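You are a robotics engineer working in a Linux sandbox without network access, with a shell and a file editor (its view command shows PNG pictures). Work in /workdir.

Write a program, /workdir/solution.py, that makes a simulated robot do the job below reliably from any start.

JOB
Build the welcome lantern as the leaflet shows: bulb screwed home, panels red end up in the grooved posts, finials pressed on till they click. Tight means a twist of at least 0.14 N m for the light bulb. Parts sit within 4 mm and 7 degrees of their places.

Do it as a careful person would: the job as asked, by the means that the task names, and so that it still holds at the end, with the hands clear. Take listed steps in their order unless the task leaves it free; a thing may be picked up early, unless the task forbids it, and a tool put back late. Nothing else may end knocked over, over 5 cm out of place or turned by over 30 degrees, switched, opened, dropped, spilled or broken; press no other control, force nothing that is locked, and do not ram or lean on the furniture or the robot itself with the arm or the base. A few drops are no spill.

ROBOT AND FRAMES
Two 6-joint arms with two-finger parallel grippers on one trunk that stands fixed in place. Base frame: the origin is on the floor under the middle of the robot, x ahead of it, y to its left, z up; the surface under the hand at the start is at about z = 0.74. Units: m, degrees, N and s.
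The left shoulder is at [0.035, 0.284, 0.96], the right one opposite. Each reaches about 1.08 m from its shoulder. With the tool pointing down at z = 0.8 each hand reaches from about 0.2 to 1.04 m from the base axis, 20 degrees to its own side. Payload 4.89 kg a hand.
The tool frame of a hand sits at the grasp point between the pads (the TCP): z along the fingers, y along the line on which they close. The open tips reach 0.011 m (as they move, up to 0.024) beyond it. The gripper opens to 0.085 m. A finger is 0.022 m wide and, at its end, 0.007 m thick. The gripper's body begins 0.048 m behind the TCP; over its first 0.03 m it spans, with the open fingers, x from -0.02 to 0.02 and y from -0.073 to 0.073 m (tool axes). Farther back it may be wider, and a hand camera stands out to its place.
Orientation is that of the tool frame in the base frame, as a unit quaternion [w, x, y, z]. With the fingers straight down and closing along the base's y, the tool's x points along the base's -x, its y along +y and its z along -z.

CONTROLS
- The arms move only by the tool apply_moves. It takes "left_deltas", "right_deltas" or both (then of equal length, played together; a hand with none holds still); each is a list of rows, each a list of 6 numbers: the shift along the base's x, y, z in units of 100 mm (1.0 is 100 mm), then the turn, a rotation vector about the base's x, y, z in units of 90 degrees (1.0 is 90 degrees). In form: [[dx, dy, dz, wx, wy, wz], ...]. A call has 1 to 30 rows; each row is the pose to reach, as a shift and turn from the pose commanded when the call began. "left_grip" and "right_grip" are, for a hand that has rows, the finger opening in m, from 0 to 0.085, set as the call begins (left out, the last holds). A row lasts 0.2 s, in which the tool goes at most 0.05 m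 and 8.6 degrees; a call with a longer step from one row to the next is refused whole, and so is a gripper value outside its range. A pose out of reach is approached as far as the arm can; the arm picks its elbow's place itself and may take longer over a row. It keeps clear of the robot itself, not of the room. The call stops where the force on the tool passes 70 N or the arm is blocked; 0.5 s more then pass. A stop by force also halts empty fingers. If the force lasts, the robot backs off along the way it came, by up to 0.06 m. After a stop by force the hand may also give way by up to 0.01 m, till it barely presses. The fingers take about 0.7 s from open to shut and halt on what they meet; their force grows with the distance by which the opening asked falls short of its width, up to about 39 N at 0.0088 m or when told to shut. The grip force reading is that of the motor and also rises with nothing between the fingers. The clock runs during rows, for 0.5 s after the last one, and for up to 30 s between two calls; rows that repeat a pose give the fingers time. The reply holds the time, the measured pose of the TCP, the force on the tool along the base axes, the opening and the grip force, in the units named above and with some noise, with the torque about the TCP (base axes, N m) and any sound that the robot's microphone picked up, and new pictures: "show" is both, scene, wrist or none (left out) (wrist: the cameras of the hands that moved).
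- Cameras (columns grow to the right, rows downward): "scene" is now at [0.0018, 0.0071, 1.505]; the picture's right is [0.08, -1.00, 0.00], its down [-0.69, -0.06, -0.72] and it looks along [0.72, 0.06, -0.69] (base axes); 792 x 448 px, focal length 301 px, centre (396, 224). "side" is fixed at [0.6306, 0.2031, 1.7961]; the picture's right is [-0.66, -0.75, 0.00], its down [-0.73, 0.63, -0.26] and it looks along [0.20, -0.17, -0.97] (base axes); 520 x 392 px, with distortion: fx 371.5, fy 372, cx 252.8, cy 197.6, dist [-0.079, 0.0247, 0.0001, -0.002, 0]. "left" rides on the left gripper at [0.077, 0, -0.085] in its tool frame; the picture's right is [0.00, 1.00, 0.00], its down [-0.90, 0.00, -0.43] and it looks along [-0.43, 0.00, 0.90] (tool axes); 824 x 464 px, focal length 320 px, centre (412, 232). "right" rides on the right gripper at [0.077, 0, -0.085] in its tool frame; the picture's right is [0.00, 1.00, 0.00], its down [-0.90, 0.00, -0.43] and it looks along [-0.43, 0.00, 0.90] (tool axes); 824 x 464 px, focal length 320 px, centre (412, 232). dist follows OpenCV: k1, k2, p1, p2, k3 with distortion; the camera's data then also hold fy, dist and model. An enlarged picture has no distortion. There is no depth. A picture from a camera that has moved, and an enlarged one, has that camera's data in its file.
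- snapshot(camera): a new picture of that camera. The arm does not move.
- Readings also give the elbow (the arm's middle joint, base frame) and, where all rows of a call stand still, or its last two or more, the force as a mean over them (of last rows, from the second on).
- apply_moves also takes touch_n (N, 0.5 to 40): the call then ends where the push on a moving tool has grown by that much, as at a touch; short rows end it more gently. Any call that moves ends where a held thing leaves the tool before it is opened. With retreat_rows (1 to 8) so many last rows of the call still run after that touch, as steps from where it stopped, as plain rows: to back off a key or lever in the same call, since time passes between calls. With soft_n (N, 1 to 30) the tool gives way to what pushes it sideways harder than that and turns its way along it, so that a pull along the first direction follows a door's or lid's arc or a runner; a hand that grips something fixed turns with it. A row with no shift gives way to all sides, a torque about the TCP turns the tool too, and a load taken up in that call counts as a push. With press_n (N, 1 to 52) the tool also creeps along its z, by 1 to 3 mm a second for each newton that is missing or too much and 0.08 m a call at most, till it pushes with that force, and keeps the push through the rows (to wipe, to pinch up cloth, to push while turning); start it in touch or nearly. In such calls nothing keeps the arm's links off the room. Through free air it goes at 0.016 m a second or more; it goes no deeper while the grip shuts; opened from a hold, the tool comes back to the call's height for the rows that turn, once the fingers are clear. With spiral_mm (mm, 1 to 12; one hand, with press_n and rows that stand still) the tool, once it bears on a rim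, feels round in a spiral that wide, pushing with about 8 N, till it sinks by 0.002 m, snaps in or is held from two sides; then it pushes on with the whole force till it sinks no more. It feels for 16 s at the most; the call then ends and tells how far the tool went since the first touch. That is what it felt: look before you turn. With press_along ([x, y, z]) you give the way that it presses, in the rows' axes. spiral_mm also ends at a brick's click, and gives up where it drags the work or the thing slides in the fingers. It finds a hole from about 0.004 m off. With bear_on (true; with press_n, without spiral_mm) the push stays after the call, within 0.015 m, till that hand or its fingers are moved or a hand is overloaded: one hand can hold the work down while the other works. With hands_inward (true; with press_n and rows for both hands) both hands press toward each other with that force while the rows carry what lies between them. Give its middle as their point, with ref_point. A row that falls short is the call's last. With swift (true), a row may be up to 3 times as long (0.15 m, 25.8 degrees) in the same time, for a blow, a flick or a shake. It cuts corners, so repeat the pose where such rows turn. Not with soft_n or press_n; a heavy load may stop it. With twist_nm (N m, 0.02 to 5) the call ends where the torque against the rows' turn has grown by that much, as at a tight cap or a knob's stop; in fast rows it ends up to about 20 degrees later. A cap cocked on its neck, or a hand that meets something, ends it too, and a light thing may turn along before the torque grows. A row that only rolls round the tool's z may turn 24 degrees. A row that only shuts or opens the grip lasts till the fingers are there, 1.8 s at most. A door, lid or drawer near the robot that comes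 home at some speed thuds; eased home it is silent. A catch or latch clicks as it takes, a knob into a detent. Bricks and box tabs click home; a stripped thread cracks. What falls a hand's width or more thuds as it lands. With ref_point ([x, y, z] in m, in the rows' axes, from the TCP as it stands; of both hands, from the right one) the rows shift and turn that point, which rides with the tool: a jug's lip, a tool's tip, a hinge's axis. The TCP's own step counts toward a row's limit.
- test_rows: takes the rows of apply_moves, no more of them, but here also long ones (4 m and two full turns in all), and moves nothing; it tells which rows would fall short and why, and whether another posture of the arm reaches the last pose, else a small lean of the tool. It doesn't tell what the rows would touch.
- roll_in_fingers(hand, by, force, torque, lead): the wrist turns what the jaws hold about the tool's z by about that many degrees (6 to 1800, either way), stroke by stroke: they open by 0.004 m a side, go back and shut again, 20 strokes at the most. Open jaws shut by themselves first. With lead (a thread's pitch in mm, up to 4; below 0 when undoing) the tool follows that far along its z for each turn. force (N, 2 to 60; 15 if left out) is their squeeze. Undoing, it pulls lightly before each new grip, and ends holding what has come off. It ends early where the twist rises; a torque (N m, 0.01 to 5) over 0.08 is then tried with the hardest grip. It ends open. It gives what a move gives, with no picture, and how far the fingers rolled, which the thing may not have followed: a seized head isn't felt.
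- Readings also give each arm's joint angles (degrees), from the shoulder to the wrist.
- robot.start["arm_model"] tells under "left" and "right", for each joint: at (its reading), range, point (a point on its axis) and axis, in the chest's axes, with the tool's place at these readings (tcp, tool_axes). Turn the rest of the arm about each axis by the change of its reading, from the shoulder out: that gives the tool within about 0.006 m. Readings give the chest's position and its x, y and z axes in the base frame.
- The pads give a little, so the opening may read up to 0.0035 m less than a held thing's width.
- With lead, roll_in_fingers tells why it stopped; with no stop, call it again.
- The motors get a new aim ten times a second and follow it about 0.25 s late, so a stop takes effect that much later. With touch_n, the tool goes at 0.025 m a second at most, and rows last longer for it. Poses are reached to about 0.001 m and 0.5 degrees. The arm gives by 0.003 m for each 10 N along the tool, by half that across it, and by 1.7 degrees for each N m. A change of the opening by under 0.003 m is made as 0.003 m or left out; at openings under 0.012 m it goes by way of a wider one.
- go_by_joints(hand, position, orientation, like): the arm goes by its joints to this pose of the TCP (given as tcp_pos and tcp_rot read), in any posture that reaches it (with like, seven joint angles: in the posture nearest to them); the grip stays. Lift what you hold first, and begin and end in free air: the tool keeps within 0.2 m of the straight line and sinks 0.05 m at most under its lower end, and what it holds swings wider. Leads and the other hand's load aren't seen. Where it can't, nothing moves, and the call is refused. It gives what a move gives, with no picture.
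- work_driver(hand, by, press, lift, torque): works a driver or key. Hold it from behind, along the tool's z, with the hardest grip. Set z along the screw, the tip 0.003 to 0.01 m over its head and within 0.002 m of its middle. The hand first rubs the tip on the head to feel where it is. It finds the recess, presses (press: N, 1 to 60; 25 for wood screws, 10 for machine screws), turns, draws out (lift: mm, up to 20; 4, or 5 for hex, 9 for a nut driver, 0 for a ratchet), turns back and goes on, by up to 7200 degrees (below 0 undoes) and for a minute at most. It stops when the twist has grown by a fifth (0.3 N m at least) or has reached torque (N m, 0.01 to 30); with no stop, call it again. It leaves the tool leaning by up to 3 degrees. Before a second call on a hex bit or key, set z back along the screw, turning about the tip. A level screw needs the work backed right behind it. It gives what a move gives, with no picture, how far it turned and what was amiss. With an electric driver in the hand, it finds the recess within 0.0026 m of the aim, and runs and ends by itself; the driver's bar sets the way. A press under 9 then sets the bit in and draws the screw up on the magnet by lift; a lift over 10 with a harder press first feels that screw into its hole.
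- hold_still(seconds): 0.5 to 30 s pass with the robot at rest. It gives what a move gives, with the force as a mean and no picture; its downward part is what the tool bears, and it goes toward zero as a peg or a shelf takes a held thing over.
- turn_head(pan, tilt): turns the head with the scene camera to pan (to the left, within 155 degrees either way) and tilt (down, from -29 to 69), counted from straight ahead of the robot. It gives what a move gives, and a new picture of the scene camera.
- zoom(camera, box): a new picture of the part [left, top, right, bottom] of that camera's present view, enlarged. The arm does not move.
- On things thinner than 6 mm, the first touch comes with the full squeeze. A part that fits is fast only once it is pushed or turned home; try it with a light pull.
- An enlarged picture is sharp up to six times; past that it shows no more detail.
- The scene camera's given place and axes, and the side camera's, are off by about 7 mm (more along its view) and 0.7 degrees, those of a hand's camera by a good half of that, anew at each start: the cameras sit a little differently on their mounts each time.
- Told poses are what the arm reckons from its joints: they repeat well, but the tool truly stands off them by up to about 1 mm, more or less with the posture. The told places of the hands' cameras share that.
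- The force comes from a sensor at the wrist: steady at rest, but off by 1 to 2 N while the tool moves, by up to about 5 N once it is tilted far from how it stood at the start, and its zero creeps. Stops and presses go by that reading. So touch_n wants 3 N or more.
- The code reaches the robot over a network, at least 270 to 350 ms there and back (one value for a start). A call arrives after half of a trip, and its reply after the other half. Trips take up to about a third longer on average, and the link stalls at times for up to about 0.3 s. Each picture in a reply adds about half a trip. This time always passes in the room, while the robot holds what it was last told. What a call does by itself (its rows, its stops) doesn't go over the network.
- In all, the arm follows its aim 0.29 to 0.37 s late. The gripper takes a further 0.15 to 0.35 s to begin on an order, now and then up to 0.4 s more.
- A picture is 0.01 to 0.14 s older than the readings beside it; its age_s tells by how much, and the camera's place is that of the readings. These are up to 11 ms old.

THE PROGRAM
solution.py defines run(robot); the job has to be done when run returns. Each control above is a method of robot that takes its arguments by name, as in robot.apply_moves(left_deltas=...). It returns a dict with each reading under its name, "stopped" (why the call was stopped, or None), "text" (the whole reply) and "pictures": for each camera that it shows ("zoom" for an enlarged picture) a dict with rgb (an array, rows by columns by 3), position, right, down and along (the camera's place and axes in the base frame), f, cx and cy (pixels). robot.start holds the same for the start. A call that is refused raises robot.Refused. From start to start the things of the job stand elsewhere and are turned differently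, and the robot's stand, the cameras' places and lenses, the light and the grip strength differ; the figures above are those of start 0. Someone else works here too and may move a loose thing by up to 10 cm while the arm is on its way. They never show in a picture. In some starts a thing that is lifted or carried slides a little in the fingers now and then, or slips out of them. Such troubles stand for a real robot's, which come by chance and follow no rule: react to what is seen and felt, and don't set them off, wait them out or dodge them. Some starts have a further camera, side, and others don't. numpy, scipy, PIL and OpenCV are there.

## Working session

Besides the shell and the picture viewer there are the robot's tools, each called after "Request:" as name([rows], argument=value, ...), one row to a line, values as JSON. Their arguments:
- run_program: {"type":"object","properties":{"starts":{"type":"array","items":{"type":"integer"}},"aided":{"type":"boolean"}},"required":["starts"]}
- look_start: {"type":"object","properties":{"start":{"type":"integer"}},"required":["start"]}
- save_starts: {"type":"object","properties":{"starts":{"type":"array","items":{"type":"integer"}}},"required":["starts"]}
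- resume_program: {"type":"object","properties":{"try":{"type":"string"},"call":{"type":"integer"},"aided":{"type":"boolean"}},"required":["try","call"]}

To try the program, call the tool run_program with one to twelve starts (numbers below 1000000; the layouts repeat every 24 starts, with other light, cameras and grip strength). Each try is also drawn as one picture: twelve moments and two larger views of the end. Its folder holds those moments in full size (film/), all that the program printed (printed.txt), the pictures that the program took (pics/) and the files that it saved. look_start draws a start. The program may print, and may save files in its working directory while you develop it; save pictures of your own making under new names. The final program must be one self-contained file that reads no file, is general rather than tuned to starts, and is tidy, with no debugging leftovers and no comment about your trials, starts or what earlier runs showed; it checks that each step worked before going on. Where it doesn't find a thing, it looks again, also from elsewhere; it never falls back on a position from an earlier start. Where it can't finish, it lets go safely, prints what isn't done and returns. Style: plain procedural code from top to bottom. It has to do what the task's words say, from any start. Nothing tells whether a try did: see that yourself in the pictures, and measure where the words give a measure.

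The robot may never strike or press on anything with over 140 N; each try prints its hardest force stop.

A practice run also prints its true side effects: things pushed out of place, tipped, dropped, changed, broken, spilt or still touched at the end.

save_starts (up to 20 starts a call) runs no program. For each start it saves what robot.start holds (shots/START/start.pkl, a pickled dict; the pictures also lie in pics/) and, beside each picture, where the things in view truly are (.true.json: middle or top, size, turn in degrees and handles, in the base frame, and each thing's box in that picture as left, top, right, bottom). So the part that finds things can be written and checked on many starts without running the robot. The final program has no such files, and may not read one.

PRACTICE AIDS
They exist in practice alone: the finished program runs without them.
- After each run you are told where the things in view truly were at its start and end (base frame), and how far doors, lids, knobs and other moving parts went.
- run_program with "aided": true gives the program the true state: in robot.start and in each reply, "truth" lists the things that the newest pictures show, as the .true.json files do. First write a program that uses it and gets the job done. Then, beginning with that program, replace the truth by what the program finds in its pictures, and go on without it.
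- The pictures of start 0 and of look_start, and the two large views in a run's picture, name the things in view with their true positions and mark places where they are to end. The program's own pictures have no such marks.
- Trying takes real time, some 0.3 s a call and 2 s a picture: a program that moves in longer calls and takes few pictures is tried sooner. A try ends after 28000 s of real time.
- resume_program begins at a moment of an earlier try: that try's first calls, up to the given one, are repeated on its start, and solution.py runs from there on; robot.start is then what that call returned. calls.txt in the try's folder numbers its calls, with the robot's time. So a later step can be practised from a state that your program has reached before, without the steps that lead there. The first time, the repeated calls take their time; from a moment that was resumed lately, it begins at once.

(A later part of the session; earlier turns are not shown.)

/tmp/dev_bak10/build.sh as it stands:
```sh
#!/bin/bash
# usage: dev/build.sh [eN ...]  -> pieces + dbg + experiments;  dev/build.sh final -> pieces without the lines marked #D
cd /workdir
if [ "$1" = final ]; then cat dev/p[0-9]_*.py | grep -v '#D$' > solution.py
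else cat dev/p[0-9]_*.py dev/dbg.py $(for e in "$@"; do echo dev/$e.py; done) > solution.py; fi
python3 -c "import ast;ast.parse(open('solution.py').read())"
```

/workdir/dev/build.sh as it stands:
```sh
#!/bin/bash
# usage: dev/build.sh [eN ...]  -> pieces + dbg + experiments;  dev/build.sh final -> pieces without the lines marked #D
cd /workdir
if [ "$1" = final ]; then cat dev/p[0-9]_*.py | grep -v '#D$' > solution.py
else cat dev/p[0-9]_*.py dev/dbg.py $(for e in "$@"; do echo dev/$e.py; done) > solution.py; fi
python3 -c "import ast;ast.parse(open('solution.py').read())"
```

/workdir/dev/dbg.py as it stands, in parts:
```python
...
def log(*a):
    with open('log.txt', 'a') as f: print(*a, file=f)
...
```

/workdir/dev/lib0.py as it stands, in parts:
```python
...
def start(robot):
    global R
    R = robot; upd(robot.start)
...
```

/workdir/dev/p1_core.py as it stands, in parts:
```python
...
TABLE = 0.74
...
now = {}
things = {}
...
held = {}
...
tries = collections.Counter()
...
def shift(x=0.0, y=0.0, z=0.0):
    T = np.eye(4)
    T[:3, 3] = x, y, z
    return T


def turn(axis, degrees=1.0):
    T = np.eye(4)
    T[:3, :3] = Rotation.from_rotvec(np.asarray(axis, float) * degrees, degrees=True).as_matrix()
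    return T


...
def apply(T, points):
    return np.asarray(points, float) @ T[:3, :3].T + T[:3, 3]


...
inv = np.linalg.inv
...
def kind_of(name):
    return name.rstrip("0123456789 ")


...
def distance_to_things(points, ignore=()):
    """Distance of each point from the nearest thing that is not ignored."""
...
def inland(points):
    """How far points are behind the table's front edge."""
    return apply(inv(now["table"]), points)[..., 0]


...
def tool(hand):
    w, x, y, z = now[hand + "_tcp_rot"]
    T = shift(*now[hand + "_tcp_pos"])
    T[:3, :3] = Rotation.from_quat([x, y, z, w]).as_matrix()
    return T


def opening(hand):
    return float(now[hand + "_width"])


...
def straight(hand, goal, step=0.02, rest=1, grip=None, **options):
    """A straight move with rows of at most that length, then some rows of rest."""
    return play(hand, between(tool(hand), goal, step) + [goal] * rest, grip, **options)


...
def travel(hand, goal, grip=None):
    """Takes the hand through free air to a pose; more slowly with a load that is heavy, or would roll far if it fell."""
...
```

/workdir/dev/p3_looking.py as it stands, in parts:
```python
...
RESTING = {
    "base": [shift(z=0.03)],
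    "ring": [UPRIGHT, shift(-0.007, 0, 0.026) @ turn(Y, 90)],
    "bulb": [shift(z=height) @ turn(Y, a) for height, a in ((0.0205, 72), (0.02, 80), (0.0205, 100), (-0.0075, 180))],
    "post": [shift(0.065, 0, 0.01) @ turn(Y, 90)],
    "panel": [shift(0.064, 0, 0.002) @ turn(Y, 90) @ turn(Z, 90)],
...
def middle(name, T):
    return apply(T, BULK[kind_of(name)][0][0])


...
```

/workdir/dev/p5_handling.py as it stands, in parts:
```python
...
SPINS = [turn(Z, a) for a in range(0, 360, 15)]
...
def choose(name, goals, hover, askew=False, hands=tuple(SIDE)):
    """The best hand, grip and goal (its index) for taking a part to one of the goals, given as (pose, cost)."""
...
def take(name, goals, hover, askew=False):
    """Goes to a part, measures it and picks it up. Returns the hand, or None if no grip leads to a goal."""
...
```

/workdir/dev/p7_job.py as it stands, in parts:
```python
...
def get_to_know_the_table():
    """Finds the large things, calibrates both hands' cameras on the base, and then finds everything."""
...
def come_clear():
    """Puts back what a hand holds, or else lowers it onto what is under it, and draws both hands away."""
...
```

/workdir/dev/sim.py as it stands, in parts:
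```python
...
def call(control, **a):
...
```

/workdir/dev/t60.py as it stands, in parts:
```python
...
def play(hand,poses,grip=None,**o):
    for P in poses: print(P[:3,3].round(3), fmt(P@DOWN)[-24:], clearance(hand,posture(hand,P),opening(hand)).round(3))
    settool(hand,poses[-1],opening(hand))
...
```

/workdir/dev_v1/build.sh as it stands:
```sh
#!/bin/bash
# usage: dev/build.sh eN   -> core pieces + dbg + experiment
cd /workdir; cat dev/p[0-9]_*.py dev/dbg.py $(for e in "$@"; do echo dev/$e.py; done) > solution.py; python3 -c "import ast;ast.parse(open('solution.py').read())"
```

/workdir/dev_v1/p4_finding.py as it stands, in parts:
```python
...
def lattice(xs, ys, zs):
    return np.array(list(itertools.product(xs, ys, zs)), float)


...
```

```bash
cd /workdir && cat > dev/e24.py <<'E'
# how far a finial goes when it is let go at some height (aided)
def finials():
    return [np.array(t['centre']) for t in now.get('truth') or [] if t['name'].endswith('finial')]
def run(robot):
    now.update(robot.start, robot=robot, table=shift(0.45, 0, TABLE))
    tries['survey'] = 1; get_to_know_the_table(); now['turn'] = 'finial'
    rng = np.random.default_rng(int(robot.start['left_tcp_pos'][0] * 1e4))
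    call('turn_head', pan=-15, tilt=45)
    names = [n for n in things if kind_of(n) == 'finial']
    for k in range(16):
        names = [n for n in names if n in things]
        if not names: break
        name = names[k % len(names)]
        grid = lattice(np.arange(.7, .92, .01), np.arange(-.6, -.1, .01), [TABLE + .01])
        big = [n for n in things if kind_of(n) == 'finial']
        room = np.min([distance_to_things(grid, big), inland(grid), grid[:, 1] + .72], 0)
        spot = grid[room.argmax()] * [1, 1, 0]
        h = rng.choice([.02, .05, .1, .2, .2]); upright = h > .15 or (h > .07 and rng.random() < .5)
        rest = RESTING['finial'][int(upright)]
        goals = [(shift(*spot[:2], TABLE + h) @ turn(Z, a) @ rest @ S, 0) for a in range(0, 1 if upright else 360, 30) for S in SPINS]
        try:
            hand = take(name, lambda: goals, 0.0, askew=not upright)
            if hand is None: log('no grip', name); continue
            plan = choose(name, goals, 0.0, hands=[hand]); G = goals[plan[2]][0] @ inv(held[hand][1])
            d = apply(turn(Z, rng.uniform(0, 360)), X) * 0.02
            travel(hand, shift(*-2 * d) @ G)
            call('snapshot', camera='scene'); p = middle(name, tool(hand) @ held[hand][1])
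            others = [middle(n, things[n]) for n in things if kind_of(n) == 'finial'] + [c for c in finials() if np.linalg.norm(c - p) > .02]
            held.pop(hand)
            play(hand, [shift(*i * d) @ G for i in (-1, 0, 1)], opening(hand) + 0.012)
            track = []
            for i in range(9):
                call('snapshot', camera='scene' if i % 3 != 2 else hand)
                c = [c for c in finials() if all(np.linalg.norm(c - o) > .012 for o in others)]
                if c: track.append(min(c, key=lambda c: np.linalg.norm(c - spot)))
                if len(track) > 1 and np.linalg.norm(track[-1] - track[-2]) < .0005: break
            straight(hand, shift(z=0.06) @ tool(hand))
            log('DROP', h, int(upright), spot[:2].round(3).tolist(), round(room.max(), 2), (d[:2] * 50).round(2).tolist(), [(c - spot).round(3).tolist() for c in track])
            if track and track[-1][2] > .74 and track[-1][2] < .755:
                things[name] = shift(*track[-1][:2], TABLE) @ RESTING['finial'][0]
        except Trouble as e:
            log('TROUBLE', e); come_clear()
E
dev/build.sh e24; cat dev/p4_finding.py
```

```text
# ---------------------------------------------------------------- finding things by their colours

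def border(a, b, z, n=6):
    corners = oblong(a, b, z)
    return np.vstack([np.linspace(p, q, n, endpoint=False) for p, q in zip(corners, np.roll(corners, -1, 0))])


def ball(radius, z=0.0):
    return np.vstack([circle(radius * np.cos(a), z + radius * np.sin(a), n=n) for a, n in ((-0.8, 5), (0, 8), (0.8, 5))])


# What marks each kind: colours that are (weight above zero) or are not to be seen at points of its own frame, in mm.
MARKS = {
    "leaflet": [("paper", 1, lattice([0], np.linspace(-200, 200, 11), [10, 60, 120])),
                ("paper", -0.5, lattice([0], np.linspace(-200, 200, 11), [-10])),
                ("paper", -0.5, lattice([0], [-222, 222], [10, 60, 120])),
                ("dark", 1, np.vstack([lattice([0], [-124, -82, 82, 124], [28, 56]), lattice([0], [145, 165], [132, 205])])),
                ("dark", -1, np.vstack([lattice([0], [-150, -56, 0, 56, 150], [20, 60]),
                                        lattice([0], [-103, 103], [100, 150])]))],
    "base": [("wood", 0.5, border(68, 68, -2)), ("wood", 0.5, border(32, 32, -2, 3)), ("wood", -0.5, border(88, 88, -8))],
    "frame": [("wood", 0.5, border(69, 69, -2)), ("wood", 0.5, border(48, 48, -2)),
              ("wood", -0.3, border(85, 85, -4)), ("wood", -0.3, border(28, 28, -4, 3))],
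    "spacer": [("pine", 1, lattice(np.linspace(-30, 30, 7), [-3, 3], [5]))],
    "post rack": [("pine", 0.7, border(28, 118, 20, 8)), ("wood", 0.4, lattice([0], np.arange(-100, 101, 10), [70, 130])),
                  ("pine", -0.5, border(46, 136, 12, 8))],
    "panel rack": [("silk", 0.6, lattice([-35, 0, 35], [-75, -25, 25, 75], [115, 50])), ("pine", 0.6, border(54, 94, 22, 8)),
                   ("pine", -0.5, border(71, 111, 10, 8))],
    "post": [("wood", 0.8, lattice([-6, 6], [-6, 6], np.linspace(-124, -6, 8))),
             ("pine", 0.3, np.vstack([lattice([-4, 4], [-4, 4], [-139]), lattice([0], [0], [7, 12])])),
             ("wood", -0.3, lattice([-18, 18], [-18, 18], np.linspace(-120, -10, 5)))],
    "panel": [("red", 0.5, lattice([-38, -15, 15, 38], [0], [-12, -32, -44])),
              ("blue", 0.5, lattice([-38, -15, 15, 38], [0], [-56, -80, -102]))],
    "ring": [("brass", 1, np.vstack([circle(21, z, n=12) for z in (3, 11)])),
             ("brass", -0.4, circle(37, 7)), ("brass", -0.2, circle(4, 9, n=4))],
    "bulb": [("white", 1, np.vstack([ball(13), circle(5, -22, n=4)])), ("white", -0.7, ball(34))],
    "finial": [("brass", 1, np.vstack([circle(4, z, n=4) for z in (4, 12, 19)])), ("brass", -0.7, ball(25, 12))],
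}
# The colours that each kind shows somewhere.
OWN_COLOURS = {"base": "wood", "frame": "wood", "post": "wood pine", "panel": "wood red blue silk", "ring": "brass pine",
               "finial": "brass pine", "bulb": "white", "post rack": "wood pine", "panel rack": "wood pine",
               "spacer": "wood pine", "leaflet": "wood pine brass white red blue silk"}
SILK_CORNERS = oblong(41.7, 56.85, 0, 0, -64.15)[:, [0, 2, 1]] / 1000
PLAN = np.stack(np.meshgrid(np.arange(0.46, 1.25, 0.004), np.arange(-0.8, 0.8, 0.004), [TABLE], indexing="ij"), -1)[:, :, 0]
# Places of the left tool from which its camera sees the table: x, y, z, yaw, tilt, roll. The right ones mirror them.
LOOKOUTS = [(0.7, 0.42, 1.15, 0, 0, 0), (0.92, 0.26, 1.09, -10, 22, 140), (0.72, 0.1, 1.15, 0, 0, 0)]
LARGE_THINGS = ["base", "frame", "panel rack", "post rack"]
NAMES = ["leaflet", *LARGE_THINGS, "ring"] + [
    f"{kind} {k}" for kind in ("panel", "post", "finial") for k in (1, 2, 3, 4)] + ["bulb"]
chance = np.random.default_rng(1)


def robot_mask(view):
    """One where the view is not blocked by the robot itself."""
    mask = np.ones(view["rgb"].shape[:2], np.float32)
    depths = apply(inv(view["pose"]), view["robot"][:, :3])
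    for pixel, depth, radius in zip(project(view, view["robot"][:, :3]), depths, view["robot"][:, 3]):
        if depth[2] > radius + 0.02:
            size = view["f"] * (radius + 0.003) * np.linalg.norm(depth) / depth[2] ** 2
            cv2.circle(mask, tuple(int(v) for v in pixel), int(size), 0, -1)
    return mask


def against_table(view):
    """Log ratios of the picture's red, green and blue to the table's. Where the table burns out, glare takes its tint."""
    logs = np.log((view["tone"] ** 2 + 8) / 263)
    pixels = project(view, PLAN[38:135:2, 60:340:2])
    bare = sample(logs, pixels)[sample(view["free"], pixels, cv2.BORDER_CONSTANT) > 0.99]
    lit, sound = np.percentile(bare[:, 1], 35), bare[bare.max(1) < -0.03]
    tint = np.median(sound[sound[:, 1] >= min(lit, np.percentile(sound[:, 1], 85))], 0)
    table = tint - tint[1] + np.median(bare[bare[:, 1] >= lit, 1])
    ratios = logs - table
    return ratios + rise(logs, -0.04, -0.015) * rise(table, -0.09, -0.06) * (ratios.max(2, keepdims=True) - ratios)


def sort_colours(view):
    """Adds maps of the parts' colours to a view. They are judged against the colour of the table."""
    view["free"] = robot_mask(view)
    view["claimed"] = {}
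    view["glare"] = rise(view["tone"][..., 1:].max(2) ** 2, 242, 250).astype(np.float16)
    r, g, b = against_table(view).transpose(2, 0, 1)
    redness, yellowness = r - g, g - b
    red, blue = rise(redness, 0.5, 0.8), rise(-yellowness, 0.15, 0.35)
    plain = rise(g, -0.35, -0.2) * rise(yellowness, -0.05, -0.02) * rise(-yellowness, -0.1, -0.06) * view["free"]
    sums = cv2.blur(cv2.blur(np.dstack([g * plain, yellowness * plain, plain]), (51, 51)), (51, 51))
    smooth = cv2.GaussianBlur(yellowness, (0, 0), 1.5)
    brighter, whiter = g - sums[..., 0] / (sums[..., 2] + 0.01), sums[..., 1] / (sums[..., 2] + 0.01) - smooth
    view["colours"] = {
        "table": rise(g, -0.4, -0.25) * rise(-abs(redness), -0.06, -0.04) * rise(-abs(yellowness), -0.06, -0.04),
        "wood": rise(redness, 0.08, 0.14) * rise(-g, 0.2, 0.35) * rise(1.6 * redness - yellowness, -0.05, 0.03) * (1 - red),
        "pine": rise(yellowness, 0.07, 0.13) * rise(g, -0.7, -0.45) * rise(yellowness - redness, -0.02, 0.04),
        "brass": rise(yellowness - 1.4 * np.maximum(redness, 0), 0.04, 0.16),
        "paper": rise(-smooth, 0.012, 0.04) * rise(g, -0.2, -0.05),
        "white": rise(whiter, 0.01, 0.03) * rise(brighter, -0.12, 0.02),
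        "dark": rise(-g, 0.4, 0.7), "red": red, "blue": blue, "silk": np.maximum(np.maximum(red, blue), rise(-g, 1.3, 1.8)),
    }
    view["colours"] = {colour: (image * view["free"]).astype(np.float16) for colour, image in view["colours"].items()}
    return view


def cover(view, faces):
    """A mask of where these faces lie in the view."""
    mask = np.zeros(view["free"].shape, np.uint8)
    for face in np.clip(project(view, faces), -5000, 5000).round().astype(np.int32):
        cv2.fillConvexPoly(mask, face, 1)
    return mask


def claim(view, mask, colours):
    """Notes that a part of the view shows something known, which accounts for these colours."""
    view["free"] = view["free"] * (1 - mask)
    view["claimed"].update({colour: mask | view["claimed"].get(colour, 0) for colour in colours.split()})


def blank_out(views, name, T):
    kind = kind_of(name)
    for view in views:
        mask = cover(view, apply(T, (BARE_BASE if kind == "base" else SHAPES[kind])["faces"]))
        claim(view, cv2.dilate(mask, np.ones((5, 5), np.uint8)), OWN_COLOURS[kind])


def blank_out_room(view):
    """Sets aside what the view shows beyond the table's edges."""
    spots = onto_level(view, np.indices(view["free"].shape)[::-1].transpose(1, 2, 0), TABLE)
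    on_table = sample(now["table top"], (spots - PLAN[0, 0])[..., 1::-1] / 0.004 + 0.5, cv2.BORDER_CONSTANT) > 0.5
    claim(view, (~on_table).astype(np.uint8), "wood pine brass white")


def votes(views, colour):
    """For each view, where it shows the colour unaccounted for, and where it has a say. Glare hides the light colours."""
    ballots = []
    for view in views:
        image = view["colours"][colour].astype(np.float32)
        before = rise(image, 0.75, 1) * (1 - view["free"]) * (1 - view["claimed"].get(colour, 0))
        dazzled = view["glare"] * (1 - image) * (colour in ("paper", "white", "brass"))
        ballots.append((view, np.dstack([image * view["free"] + before, (1 - dazzled) * view["free"] + before])))
    return ballots


def evidence(ballots, points):
    """How clearly the views show a colour at these points."""
    total = sum(sample(image, project(view, points), cv2.BORDER_CONSTANT) for view, image in ballots)
    return (total[..., 0] + 0.15) / (total[..., 1] + 0.6)


def likeness(kind, views):
    """A function that tells, for poses, how well a thing of this kind there would explain the colours."""
    ballots = {colour: votes(views, colour) for colour in {mark[0] for mark in MARKS[kind]}}
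    return lambda poses: sum(weight * evidence(ballots[colour], placed(poses, points / 1000)).mean(1)
                             for colour, weight, points in MARKS[kind])


def improve(kind, merit, poses, spread, rounds=14):
    """A random search that starts from the best of these poses; spread gives its first steps (shift, turn)."""
    centre = np.array(BULK[kind][0][0])
    for k in range(rounds):
        parents = poses[np.argsort(-merit(poses))[:max(3, 30 - 3 * k)]]
        poses = np.repeat(parents, 240 // len(parents), 0)
        steps = chance.normal(size=(len(poses), 6)) * spread * 0.82 ** k
        centres = placed(poses, centre[None])[:, 0] + steps[:, :3]
        poses[:, :3, :3] = Rotation.from_rotvec(steps[:, 3:], degrees=True).as_matrix() @ poses[:, :3, :3]
        poses[:, :3, 3] = centres - poses[:, :3, :3] @ centre
        poses = np.concatenate([parents, poses])
    merits = merit(poses)
    return poses[merits.argmax()], merits.max()


def hot_spots(kind, colour, views, heights, count):
    """The points over the table, at one of these heights, where a colour of this kind is densest."""
    size = np.median(BULK[kind][0][1])
    ballots = votes(views, colour)
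    density = [(evidence(ballots, PLAN + h * Z) - 0.25) * now["table top"] for h in heights]
    density = np.array([cv2.GaussianBlur(np.maximum(d, 0), (0, 0), size * 150) for d in density])
    spots = []
    for _ in range(count):
        level, row, column = np.unravel_index(density.argmax(), density.shape)
        spots.append(PLAN[row, column] + heights[level] * Z)
        density[:, np.linalg.norm(PLAN - PLAN[row, column], axis=2) < size + 0.03] = 0
    return spots


def seats(kind):
    """The poses in which the racks and the lantern may hold a part."""
    poses = [things["base"] @ T for _, T in free_places(kind)] if kind in PLACES and now.get("turn") == kind else []
    if kind == "post":
        poses += [things["post rack"] @ shift(0, y, 0.152) for y in (-0.1, -0.05, 0, 0.05, 0.1)]
    if kind == "panel":
        poses += [things["panel rack"] @ shift(0, y, 0.133) for y in (-0.075, -0.025, 0.025, 0.075)]
    return poses


def vacant(kind, T):
    return all(np.linalg.norm(middle(name, U) - middle(kind, T)) > 0.015
               for name, U in things.items() if kind_of(name) == kind)


def unsteadiness(kind, poses):
    """How far poses are from ones in which a thing could rest: it sinks into others, or lacks support on one side."""
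    def gaps(points):
        return np.minimum(distance_to_things(points), distance_to_table(points))

    core = np.vstack([points for _, weight, points in MARKS[kind] if weight > 0]) / 1000
    skin = placed(poses, extent(kind, UPRIGHT))
    outward = (skin - placed(poses, middle(kind, UPRIGHT)[None])) @ circle(1, 0, n=6).T
    lacking = (gaps(skin)[..., None] + np.maximum(-outward, 0)).min(1).max(1)
    return 0.6 * rise(-gaps(placed(poses, core[::len(core) // 12])), 0.001, 0.006).mean(1) + 0.2 * rise(lacking, 0.004, 0.04)


def stray_poses(kind, views, merit):
    """Poses that explain the colours well, at any height and slant, with their merits."""
    size = np.median(BULK[kind][0][1])
    for colour, marks in {colour: points / 1000 for colour, weight, points in MARKS[kind] if weight > 0}.items():
        spots = hot_spots(kind, colour, views, np.arange(0.01, 0.2, 0.012), 3)
        for spot, rest in itertools.product(spots, [RESTING[kind][0], UPRIGHT, None]):
            poses = np.tile(UPRIGHT, (900, 1, 1))
            poses[:, :3, :3] = Rotation.random(900, chance).as_matrix() if rest is None else (
                Rotation.from_euler("z", chance.uniform(0, 2 * np.pi, (900, 1))).as_matrix() @ rest[:3, :3])
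            poses = at(spot - placed(poses, marks)[np.arange(900), chance.integers(len(marks), size=900)], poses)
            tilt = 12 * (rest is None)
            T, value = improve(kind, merit, poses, np.array([size / 6 + 0.006] * 3 + [tilt, tilt, 12]), 16)
            yield T, value - (0.05 if rest is None else 0.025), True


def silk_poses(view):
    """Poses of the panels whose silk the view shows whole, worked out from its four corners."""
    silk = cv2.erode((view["colours"]["red"] + view["colours"]["blue"] > 0.5).astype(np.uint8), np.ones((3, 3)))
    patches = [c for c in cv2.findContours(silk, cv2.RETR_EXTERNAL, cv2.CHAIN_APPROX_NONE)[0] if cv2.contourArea(c) > 1200]
    for patch in patches:
        corners = cv2.approxPolyN(patch, 4).reshape(4, 2)
        for first in range(4) if cv2.contourArea(patch) > 0.85 * cv2.contourArea(corners) else ():
            pixels = np.roll(corners, first, 0) + 0.5
            _, turned, place = cv2.solvePnP(SILK_CORNERS, (pixels - view["centre"]) / view["f"], np.eye(3), None,
                                            flags=cv2.SOLVEPNP_IPPE)
            T = view["pose"] @ shift(*place[:, 0]) @ turn(turned[:, 0], np.degrees(1))
            if abs(project(view, apply(T, SILK_CORNERS)) - pixels).max() < 4:
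                yield T


def candidates(kind, views, anyhow):
    """Likely poses of a thing, best first, as (pose, merit, whether it rests otherwise than in a seat or on the table)."""
    colours = likeness(kind, views)

    def merit(poses):
        return colours(poses) - np.concatenate([unsteadiness(kind, poses[k:k + 90]) for k in range(0, len(poses), 90)])

    level = np.array([np.median(BULK[kind][0][1]) / 4 + 0.003] * 2 + [0, 0, 0, 8])
    found = [(T, colours(T[None])[0] + 0.05, False) for T in seats(kind) if vacant(kind, T)]
    colour, _, marks = MARKS[kind][0]
    for rank, rest in enumerate(RESTING[kind][:1] if kind == "frame" and not anyhow else RESTING[kind]):
        for spot in hot_spots(kind, colour, views, [apply(rest, marks[0] / 1000)[2]], 7 if kind == "finial" else 5):
            T, value = improve(kind, merit, np.array([shift(*spot[:2], TABLE) @ S @ rest for S in SPINS]), level)
            found.append((T, value - 0.03 * rank, False))
    if kind == "leaflet":
        anywhere = [shift(*spot) @ RESTING[kind][0] for spot in PLAN[::4, ::6][now["table top"][::4, ::6] > 0]]
        found.append((*improve(kind, colours, np.array(anywhere), level), False))
    if anyhow:
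        found += stray_poses(kind, views, merit)
    if anyhow and kind == "panel":
        found += [(T, colours(T[None])[0] + 0.2, True) for view in views for T in silk_poses(view) if vacant(kind, T)]
    return sorted(found, key=lambda f: -f[1])


def find(name, views, anyhow):
    """The likeliest pose of a thing, or None. For large things and lost ones the edges have a say beside the colours."""
    kind = kind_of(name)
    found = [(T, merit, askew) for T, merit, askew in candidates(kind, views, anyhow)
             if merit > (0.27 if anyhow else 0.35) and not overlaps_mounted(name, T)]
    if not found or not anyhow and kind not in LARGE_THINGS:
        if found: log('  found', name, fmt(found[0][0]), 'merit %.2f' % found[0][1], nearest_truth(name, found[0][0], views)) #D
        return found[0][0] if found else None
    sights, tested, best = [dict(view, around=scenery()) for view in views], [], (-1, None)
    for T, merit, askew in found:
        if any(apart(T, U)[0] < 0.006 and lean(inv(T) @ U) < 7 for U in tested):
            continue
        tested.append(T)
        spread = (0.004, 0.004, 0.004 * askew, 4 * askew, 4 * askew, 4)
        T, share = best_fit(name, lookalikes(name, T, askew), sights, UPRIGHT, spread, (X, Y), 0.008, 10)
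        doubts = sum(np.linalg.norm(middle(name, T) - middle(other, U)) < 0.006
                     for other, U in doubted if kind_of(other) == kind)
        log('    cand', name, fmt(T), 'merit %.2f share %.2f' % (merit, share), doubts, nearest_truth(name, T, views)) #D
        if not overlaps_mounted(name, T):
            best = max(best, (merit + share - 0.1 * doubts, T), key=lambda b: b[0])
        if len(tested) == (6 if anyhow else 1):
            break
    if best[1] is not None: log('  found', name, fmt(best[1]), 'score %.2f' % best[0], nearest_truth(name, best[1], views)) #D
    return best[1]


def find_table(views):
    """Finds the table's front edge as a straight step in brightness, and the table's top behind it by its colour."""
    strip, steps = PLAN[:65, 75:325], 0
    for view in views:
        pixels = project(view, strip)
        tone, seen = np.log(sample(view["tone"], pixels).sum(2)), sample(view["free"], pixels, cv2.BORDER_CONSTANT) > 0.99
        steps = steps + np.minimum(abs(tone[2:] - tone[:-2]), 0.12) * (seen[2:] & seen[:-2])
    front = strip[1 + cv2.GaussianBlur(steps, (0, 0), 12, sigmaY=1).argmax(0), np.arange(strip.shape[1])]
    x, slope = least_squares(lambda v: v[0] + v[1] * front[:, 1] - front[:, 0], [np.median(front[:, 0]), 0],
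                             loss="cauchy", f_scale=0.004).x
    now["table"] = shift(x, 0, TABLE) @ turn(Z, -np.degrees(np.arctan(slope)))
    top = ((evidence(votes(views, "table"), PLAN) > 0.4) & (inland(PLAN) > 0)).astype(np.uint8)
    labels, stats = cv2.connectedComponentsWithStats(cv2.morphologyEx(top, cv2.MORPH_OPEN, np.ones((3, 3))))[1:3]
    hull = cv2.convexHull(np.argwhere(labels == 1 + stats[1:, cv2.CC_STAT_AREA].argmax())[:, ::-1].astype(np.int32))
    now["table top"] = cv2.erode(cv2.fillConvexPoly(np.zeros(top.shape, np.float32), hull, 1), np.ones((1, 13)))


def enter(views, name, T):
    things[name] = T
    blank_out(views, name, T)


def sorted_views(views):
    """Copies of the views with their colours sorted, and with all that is known blanked out."""
    views = [sort_colours(dict(view, pose=view["told"] @ mount_error[view["hand"]])) for view in views]
    if "leaflet" not in things:
        find_table(views)
    else:
        for view in views:
            blank_out_room(view)
    for name, T in things.items():
        blank_out(views, name, T)
    return views


def locate(views, names, anyhow=()):
    """Finds in the views those of the named things that are not known. Those named in anyhow may lie in any way."""
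    views = sorted_views(views)
    for name in names:
        if name in things:
            continue
        kind = kind_of(name)
        T = find(name, views, name in anyhow)
        if T is None and kind not in PLACES:
            raise Trouble(f"the {kind} is not to be seen")
        if T is None:
            continue
        if kind.endswith("rack") and not mounted:
            things[name], part = T, kind_of(name[:-4])
            poses = np.array(seats(part))
            for k, index in enumerate(np.argsort(-likeness(part, views)(poses))[:4]):
                enter(views, f"{part} {k + 1}", poses[index])
                log('  seat', part, fmt(poses[index]), nearest_truth(part, poses[index], views)) #D
        enter(views, name, T)
        if kind == "frame" and "spacer" not in things:
            poses = at((*T[:2, 3], TABLE), T) @ QUARTERS[:2]
            log('  spacer', likeness('spacer', views)(poses).round(2)) #D
            enter(views, "spacer", poses[likeness("spacer", views)(poses).argmax()])
        if kind == "leaflet":
            local = apply(inv(T), PLAN)
            now["table top"] *= (local[..., 0] < 0) | (abs(local[..., 1]) > 0.26)


def look_round(again):
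    """Pictures of the whole table from both hands; when it is done again, from somewhat other places."""
    views = []
    for hand, side in SIDE.items():
        park(OTHER[hand])
        for x, y, z, yaw, tilt, roll in LOOKOUTS:
            spot = np.array([x, y * side, z]) + again * chance.uniform((-0.05, -0.06, -0.03), (0, 0.06, 0))
            travel(hand, at(spot, pointing(yaw * side, tilt) @ turn(Z, roll * side)), 0.085)
            views.append(take_picture(hand))
            keepview(views[-1], 'survey') #D
            views[-1]['truth'] = now.get('truth') #D
        park(hand)
    return views
```

Request:
run_program(starts=[229,231,234,235,236,237,245,242], aided=true)

```text
start 229: the program ran to its end; ended at 674 s after 278 calls; force stops 0; side effects: wl finial1 on the floor; picture: runs/064_start229/film.png
truly, at the start (base frame, m): lantern base middle [0.881, 0.086, 0.768], turned -10.0 degrees; brass ring middle [0.689, -0.043, 0.747], turned -151.0 degrees; grooved post middle [0.951, 0.499, 0.828], turned -98.0 degrees; silk panel middle [0.911, -0.125, 0.809], turned 8.0 degrees; grooved post middle [0.945, 0.45, 0.828], turned -8.0 degrees; silk panel middle [0.919, -0.175, 0.809], turned 8.0 degrees; grooved post middle [0.938, 0.4, 0.828], turned -98.0 degrees; silk panel middle [0.926, -0.224, 0.809], turned 8.0 degrees; grooved post middle [0.931, 0.351, 0.828], turned 82.0 degrees; silk panel middle [0.932, -0.268, 0.809], turned 8.0 degrees; top frame middle [0.703, 0.332, 0.758], turned -78.0 degrees; light bulb middle [0.975, 0.26, 0.756], turned 60.0 degrees; brass finial middle [0.672, 0.142, 0.749], turned -116.0 degrees; brass finial middle [1.005, -0.013, 0.749], turned -122.0 degrees; brass finial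 middle [0.751, -0.214, 0.749], turned -10.0 degrees; brass finial middle [0.862, -0.37, 0.749], turned -99.0 degrees
truly, at the end (base frame, m): lantern base middle [0.881, 0.086, 0.768], turned -10.0 degrees; brass ring middle [0.689, -0.043, 0.747], turned -151.0 degrees; grooved post middle [0.951, 0.499, 0.828], turned -98.0 degrees; silk panel middle [0.911, -0.125, 0.809], turned 8.0 degrees; grooved post middle [0.945, 0.45, 0.828], turned -8.0 degrees; silk panel middle [0.919, -0.175, 0.809], turned 8.0 degrees; grooved post middle [0.938, 0.4, 0.828], turned -98.0 degrees; silk panel middle [0.926, -0.224, 0.809], turned 8.0 degrees; grooved post middle [0.931, 0.351, 0.828], turned 82.0 degrees; silk panel middle [0.932, -0.268, 0.809], turned 8.0 degrees; top frame middle [0.703, 0.332, 0.758], turned -78.0 degrees; light bulb middle [0.975, 0.26, 0.756], turned 60.0 degrees; brass finial middle [0.966, -0.962, 0.009], turned 120.0 degrees; brass finial middle [0.954, -0.046, 0.749], turned 146.0 degrees; brass finial middle [0.861, -0.563, 0.75], turned 150.0 degrees; brass finial middle [0.806, -0.09, 0.749], turned 59.0 degrees

start 231: the program ran to its end; ended at 582 s after 209 calls; force stops 0; side effects: none; picture: runs/064_start231/film.png
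truly, at the start (base frame, m): lantern base middle [0.805, 0.129, 0.768], turned -172.0 degrees; brass ring middle [0.652, 0.229, 0.747], turned 24.0 degrees; grooved post middle [0.866, 0.536, 0.828], turned -72.0 degrees; silk panel middle [0.814, -0.138, 0.809], turned 0.0 degrees; grooved post middle [0.881, 0.488, 0.828], turned 18.0 degrees; silk panel middle [0.814, -0.188, 0.809], turned 0.0 degrees; grooved post middle [0.897, 0.441, 0.828], turned -72.0 degrees; silk panel middle [0.814, -0.238, 0.809], turned 0.0 degrees; grooved post middle [0.912, 0.393, 0.828], turned 108.0 degrees; silk panel middle [0.814, -0.282, 0.809], turned 0.0 degrees; top frame middle [0.714, 0.392, 0.758], turned -82.0 degrees; light bulb middle [0.979, 0.24, 0.756], turned -81.0 degrees; brass finial middle [0.686, 0.159, 0.749], turned 69.0 degrees; brass finial middle [0.961, -0.033, 0.749], turned -116.0 degrees; brass finial middle [0.839, -0.052, 0.749], turned -91.0 degrees; brass finial middle [1.015, -0.138, 0.749], turned -79.0 degrees
truly, at the end (base frame, m): lantern base middle [0.805, 0.129, 0.768], turned -172.0 degrees; brass ring middle [0.652, 0.229, 0.747], turned 24.0 degrees; grooved post middle [0.866, 0.536, 0.828], turned -72.0 degrees; silk panel middle [0.814, -0.138, 0.809], turned 0.0 degrees; grooved post middle [0.881, 0.488, 0.828], turned 18.0 degrees; silk panel middle [0.814, -0.188, 0.809], turned 0.0 degrees; grooved post middle [0.897, 0.441, 0.828], turned -72.0 degrees; silk panel middle [0.814, -0.238, 0.809], turned 0.0 degrees; grooved post middle [0.912, 0.393, 0.828], turned 108.0 degrees; silk panel middle [0.814, -0.282, 0.809], turned 0.0 degrees; top frame middle [0.714, 0.392, 0.758], turned -82.0 degrees; light bulb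 middle [0.979, 0.24, 0.756], turned -81.0 degrees; brass finial middle [0.895, -0.494, 0.751], turned -106.0 degrees; brass finial middle [0.973, -0.476, 0.749], turned 174.0 degrees; brass finial middle [0.923, -0.494, 0.749], turned 169.0 degrees; brass finial middle [0.962, -0.57, 0.749], turned 45.0 degrees

start 234: the program ran to its end; ended at 645 s after 273 calls; force stops 0; side effects: none; picture: runs/064_start234/film.png
truly, at the start (base frame, m): lantern base middle [0.791, 0.049, 0.768], turned -87.0 degrees; brass ring middle [0.642, 0.198, 0.747], turned -83.0 degrees; grooved post middle [0.952, 0.477, 0.828], turned -115.0 degrees; silk panel middle [0.884, -0.094, 0.809], turned 3.0 degrees; grooved post middle [0.931, 0.432, 0.828], turned -25.0 degrees; silk panel middle [0.886, -0.144, 0.809], turned 3.0 degrees; grooved post middle [0.91, 0.386, 0.828], turned -115.0 degrees; silk panel middle [0.889, -0.194, 0.809], turned 3.0 degrees; grooved post middle [0.889, 0.341, 0.828], turned 65.0 degrees; silk panel middle [0.891, -0.238, 0.809], turned 3.0 degrees; top frame middle [0.722, 0.344, 0.758], turned -87.0 degrees; light bulb middle [0.94, 0.125, 0.756], turned -117.0 degrees; brass finial middle [0.734, -0.12, 0.749], turned -65.0 degrees; brass finial middle [0.647, -0.011, 0.749], turned -68.0 degrees; brass finial middle [0.682, -0.195, 0.752], turned -104.0 degrees; brass finial middle [0.647, -0.303, 0.749], turned -80.0 degrees
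truly, at the end (base frame, m): lantern base middle [0.791, 0.049, 0.768], turned -87.0 degrees; brass ring middle [0.642, 0.198, 0.747], turned -83.0 degrees; grooved post middle [0.952, 0.477, 0.828], turned -115.0 degrees; silk panel middle [0.884, -0.094, 0.809], turned 3.0 degrees; grooved post middle [0.931, 0.432, 0.828], turned -25.0 degrees; silk panel middle [0.886, -0.144, 0.809], turned 3.0 degrees; grooved post middle [0.91, 0.386, 0.828], turned -115.0 degrees; silk panel middle [0.889, -0.194, 0.809], turned 3.0 degrees; grooved post middle [0.889, 0.341, 0.828], turned 65.0 degrees; silk panel middle [0.891, -0.238, 0.809], turned 3.0 degrees; top frame middle [0.722, 0.344, 0.758], turned -87.0 degrees; light bulb middle [0.94, 0.125, 0.756], turned -117.0 degrees; brass finial middle [0.811, -0.485, 0.749], turned 17.0 degrees; brass finial middle [0.847, -0.479, 0.749], turned -91.0 degrees; brass finial middle [1.096, -0.195, 0.749], turned -67.0 degrees; brass finial middle [0.973, -0.465, 0.749], turned 136.0 degrees

start 235: the program ran to its end; ended at 551 s after 240 calls; force stops 0; side effects: wl finial3 on the floor; wl finial4 on the floor; picture: runs/064_start235/film.png
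truly, at the start (base frame, m): lantern base middle [0.875, 0.046, 0.768], turned -95.0 degrees; brass ring middle [0.729, 0.107, 0.747], turned 138.0 degrees; grooved post middle [0.91, 0.5, 0.828], turned -98.0 degrees; silk panel middle [0.798, -0.096, 0.809], turned 9.0 degrees; grooved post middle [0.903, 0.45, 0.828], turned -8.0 degrees; silk panel middle [0.806, -0.145, 0.809], turned 9.0 degrees; grooved post middle [0.896, 0.401, 0.828], turned -98.0 degrees; silk panel middle [0.814, -0.195, 0.809], turned 9.0 degrees; grooved post middle [0.89, 0.351, 0.828], turned 82.0 degrees; silk panel middle [0.82, -0.239, 0.809], turned 9.0 degrees; top frame middle [0.725, 0.417, 0.758], turned -64.0 degrees; light bulb middle [0.915, 0.218, 0.756], turned 119.0 degrees; brass finial middle [0.699, -0.127, 0.749], turned 15.0 degrees; brass finial middle [0.717, -0.008, 0.749], turned -24.0 degrees; brass finial middle [0.619, -0.135, 0.752], turned -65.0 degrees; brass finial middle [0.744, -0.317, 0.749], turned 131.0 degrees
truly, at the end (base frame, m): lantern base middle [0.875, 0.046, 0.768], turned -95.0 degrees; brass ring middle [0.729, 0.107, 0.747], turned 138.0 degrees; grooved post middle [0.91, 0.5, 0.828], turned -98.0 degrees; silk panel middle [0.798, -0.096, 0.809], turned 9.0 degrees; grooved post middle [0.903, 0.45, 0.828], turned -8.0 degrees; silk panel middle [0.806, -0.145, 0.809], turned 9.0 degrees; grooved post middle [0.896, 0.401, 0.828], turned -98.0 degrees; silk panel middle [0.814, -0.195, 0.809], turned 9.0 degrees; grooved post middle [0.89, 0.351, 0.828], turned 82.0 degrees; silk panel middle [0.82, -0.239, 0.809], turned 9.0 degrees; top frame middle [0.725, 0.417, 0.758], turned -64.0 degrees; light bulb middle [0.915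, 0.218, 0.756], turned 119.0 degrees; brass finial middle [0.947, -0.546, 0.749], turned -176.0 degrees; brass finial middle [0.666, 0.053, 0.749], turned 131.0 degrees; brass finial middle [0.919, -1.526, 0.009], turned -63.0 degrees; brass finial middle [0.888, -0.627, 0.009], turned 18.0 degrees

start 236: the program ran to its end; ended at 726 s after 326 calls; force stops 0; side effects: wl finial4 on the floor; picture: runs/064_start236/film.png
truly, at the start (base frame, m): lantern base middle [0.838, 0.049, 0.768], turned 174.0 degrees; brass ring middle [0.683, -0.268, 0.747], turned -63.0 degrees; grooved post middle [0.956, 0.448, 0.828], turned -116.0 degrees; silk panel middle [0.912, -0.128, 0.809], turned 6.0 degrees; grooved post middle [0.934, 0.403, 0.828], turned -26.0 degrees; silk panel middle [0.918, -0.178, 0.809], turned 6.0 degrees; grooved post middle [0.912, 0.358, 0.828], turned -116.0 degrees; silk panel middle [0.923, -0.227, 0.809], turned 6.0 degrees; grooved post middle [0.89, 0.313, 0.828], turned 64.0 degrees; silk panel middle [0.928, -0.272, 0.809], turned 6.0 degrees; top frame middle [0.678, 0.317, 0.758], turned -86.0 degrees; light bulb middle [0.701, 0.179, 0.756], turned 83.0 degrees; brass finial middle [0.653, 0.086, 0.749], turned 127.0 degrees; brass finial middle [0.712, -0.082, 0.749], turned 40.0 degrees; brass finial middle [0.669, -0.2, 0.749], turned -28.0 degrees; brass finial middle [0.688, -0.369, 0.749], turned 114.0 degrees
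truly, at the end (base frame, m): lantern base middle [0.838, 0.049, 0.768], turned 174.0 degrees; brass ring middle [0.683, -0.268, 0.747], turned -63.0 degrees; grooved post middle [0.956, 0.448, 0.828], turned -116.0 degrees; silk panel middle [0.912, -0.128, 0.809], turned 6.0 degrees; grooved post middle [0.934, 0.403, 0.828], turned -26.0 degrees; silk panel middle [0.918, -0.178, 0.809], turned 6.0 degrees; grooved post middle [0.912, 0.358, 0.828], turned -116.0 degrees; silk panel middle [0.923, -0.227, 0.809], turned 6.0 degrees; grooved post middle [0.89, 0.313, 0.828], turned 64.0 degrees; silk panel middle [0.928, -0.272, 0.809], turned 6.0 degrees; top frame middle [0.678, 0.317, 0.758], turned -86.0 degrees; light bulb middle [0.701, 0.179, 0.756], turned 83.0 degrees; brass finial middle [0.67, -0.506, 0.749], turned 146.0 degrees; brass finial middle [0.662, -0.483, 0.751], turned -91.0 degrees; brass finial middle [0.87, -0.583, 0.749], turned 96.0 degrees; brass finial middle [0.829, -1.434, 0.009], turned -133.0 degrees

start 237: the program ran to its end; ended at 521 s after 208 calls; force stops 0; side effects: wl finial2 on the floor; picture: runs/064_start237/film.png
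truly, at the start (base frame, m): lantern base middle [0.858, 0.078, 0.768], turned 174.0 degrees; brass ring middle [0.716, 0.032, 0.747], turned -93.0 degrees; grooved post middle [0.959, 0.408, 0.828], turned -103.0 degrees; silk panel middle [0.915, -0.144, 0.809], turned 10.0 degrees; grooved post middle [0.947, 0.359, 0.828], turned -13.0 degrees; silk panel middle [0.923, -0.194, 0.809], turned 10.0 degrees; grooved post middle [0.936, 0.31, 0.828], turned -103.0 degrees; silk panel middle [0.932, -0.243, 0.809], turned 10.0 degrees; grooved post middle [0.925, 0.262, 0.828], turned 77.0 degrees; silk panel middle [0.939, -0.287, 0.809], turned 10.0 degrees; top frame middle [0.707, 0.301, 0.758], turned -96.0 degrees; light bulb middle [0.73, 0.161, 0.756], turned 69.0 degrees; brass finial middle [0.815, -0.089, 0.749], turned 33.0 degrees; brass finial middle [0.652, 0.0, 0.749], turned 7.0 degrees; brass finial middle [0.703, -0.162, 0.749], turned 83.0 degrees; brass finial middle [0.767, -0.336, 0.749], turned -3.0 degrees
truly, at the end (base frame, m): lantern base middle [0.858, 0.078, 0.768], turned 174.0 degrees; brass ring middle [0.716, 0.032, 0.747], turned -93.0 degrees; grooved post middle [0.959, 0.408, 0.828], turned -103.0 degrees; silk panel middle [0.915, -0.144, 0.809], turned 10.0 degrees; grooved post middle [0.947, 0.359, 0.828], turned -13.0 degrees; silk panel middle [0.923, -0.194, 0.809], turned 10.0 degrees; grooved post middle [0.936, 0.31, 0.828], turned -103.0 degrees; silk panel middle [0.932, -0.243, 0.809], turned 10.0 degrees; grooved post middle [0.925, 0.262, 0.828], turned 77.0 degrees; silk panel middle [0.939, -0.287, 0.809], turned 10.0 degrees; top frame middle [0.707, 0.301, 0.758], turned -96.0 degrees; light bulb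 middle [0.73, 0.161, 0.756], turned 69.0 degrees; brass finial middle [1.082, -0.49, 0.751], turned 179.0 degrees; brass finial middle [0.964, -0.835, 0.009], turned 84.0 degrees; brass finial middle [0.634, -0.476, 0.75], turned 37.0 degrees; brass finial middle [0.677, -0.525, 0.749], turned 143.0 degrees

start 245: the program ran to its end; ended at 549 s after 199 calls; force stops 0; side effects: wl finial3 on the floor; wl finial4 on the floor; picture: runs/064_start245/film.png
truly, at the start (base frame, m): lantern base middle [0.718, 0.118, 0.768], turned -84.0 degrees; brass ring middle [0.607, 0.375, 0.747], turned 5.0 degrees; grooved post middle [0.904, 0.436, 0.828], turned -84.0 degrees; silk panel middle [0.889, -0.069, 0.809], turned -12.0 degrees; grooved post middle [0.91, 0.386, 0.828], turned 6.0 degrees; silk panel middle [0.878, -0.118, 0.809], turned -12.0 degrees; grooved post middle [0.915, 0.336, 0.828], turned -84.0 degrees; silk panel middle [0.868, -0.167, 0.809], turned -12.0 degrees; grooved post middle [0.92, 0.286, 0.828], turned 96.0 degrees; silk panel middle [0.858, -0.21, 0.809], turned -12.0 degrees; top frame middle [0.759, 0.327, 0.758], turned -76.0 degrees; light bulb middle [0.889, 0.059, 0.756], turned -43.0 degrees; brass finial middle [0.904, 0.162, 0.749], turned -101.0 degrees; brass finial middle [0.99, 0.132, 0.749], turned -75.0 degrees; brass finial middle [0.674, -0.041, 0.749], turned 157.0 degrees; brass finial middle [0.783, -0.32, 0.749], turned -10.0 degrees
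truly, at the end (base frame, m): lantern base middle [0.718, 0.118, 0.768], turned -84.0 degrees; brass ring middle [0.607, 0.375, 0.747], turned 5.0 degrees; grooved post middle [0.904, 0.436, 0.828], turned -84.0 degrees; silk panel middle [0.889, -0.069, 0.809], turned -12.0 degrees; grooved post middle [0.91, 0.386, 0.828], turned 6.0 degrees; silk panel middle [0.878, -0.118, 0.809], turned -12.0 degrees; grooved post middle [0.915, 0.336, 0.828], turned -84.0 degrees; silk panel middle [0.868, -0.167, 0.809], turned -12.0 degrees; grooved post middle [0.92, 0.286, 0.828], turned 96.0 degrees; silk panel middle [0.858, -0.21, 0.809], turned -12.0 degrees; top frame middle [0.759, 0.327, 0.758], turned -76.0 degrees; light bulb middle [0.889, 0.059, 0.756], turned -43.0 degrees; brass finial middle [0.947, -0.324, 0.749], turned -51.0 degrees; brass finial middle [0.99, 0.132, 0.749], turned -75.0 degrees; brass finial middle [0.882, -0.619, 0.009], turned -132.0 degrees; brass finial middle [-0.121, -0.698, 0.009], turned -14.0 degrees

start 242: the program ran to its end; ended at 722 s after 344 calls; force stops 0; side effects: wl finial1 on the floor; wl finial2 on the floor; wl finial3 on the floor; picture: runs/064_start242/film.png
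truly, at the start (base frame, m): lantern base middle [0.849, 0.062, 0.768], turned -171.0 degrees; brass ring middle [0.825, 0.29, 0.747], turned 91.0 degrees; grooved post middle [0.926, 0.453, 0.828], turned -93.0 degrees; silk panel middle [0.853, -0.148, 0.809], turned 1.0 degrees; grooved post middle [0.923, 0.403, 0.828], turned -3.0 degrees; silk panel middle [0.855, -0.198, 0.809], turned 1.0 degrees; grooved post middle [0.921, 0.353, 0.828], turned -93.0 degrees; silk panel middle [0.856, -0.248, 0.809], turned 1.0 degrees; grooved post middle [0.918, 0.303, 0.828], turned 87.0 degrees; silk panel middle [0.857, -0.292, 0.809], turned 1.0 degrees; top frame middle [0.703, 0.362, 0.758], turned -87.0 degrees; light bulb middle [0.755, 0.238, 0.756], turned 44.0 degrees; brass finial middle [0.789, -0.076, 0.749], turned 0.0 degrees; brass finial middle [0.97, -0.058, 0.749], turned 4.0 degrees; brass finial middle [0.667, -0.207, 0.752], turned -73.0 degrees; brass finial middle [0.752, -0.221, 0.749], turned 58.0 degrees
truly, at the end (base frame, m): lantern base middle [0.849, 0.062, 0.768], turned -171.0 degrees; brass ring middle [0.825, 0.29, 0.747], turned 91.0 degrees; grooved post middle [0.926, 0.453, 0.828], turned -93.0 degrees; silk panel middle [0.853, -0.148, 0.809], turned 1.0 degrees; grooved post middle [0.923, 0.403, 0.828], turned -3.0 degrees; silk panel middle [0.853, -0.2, 0.809], turned 1.0 degrees; grooved post middle [0.921, 0.353, 0.828], turned -93.0 degrees; silk panel middle [0.854, -0.247, 0.809], turned 1.0 degrees; grooved post middle [0.918, 0.303, 0.828], turned 87.0 degrees; silk panel middle [0.855, -0.289, 0.809], turned 1.0 degrees; top frame middle [0.703, 0.362, 0.758], turned -87.0 degrees; light bulb middle [0.755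, 0.238, 0.756], turned 44.0 degrees; brass finial middle [1.013, -0.388, 0.009], turned -107.0 degrees; brass finial middle [0.098, -0.59, 0.009], turned 144.0 degrees; brass finial middle [0.631, -0.737, 0.009], turned -93.0 degrees; brass finial middle [0.611, -0.217, 0.749], turned -105.0 degrees
```

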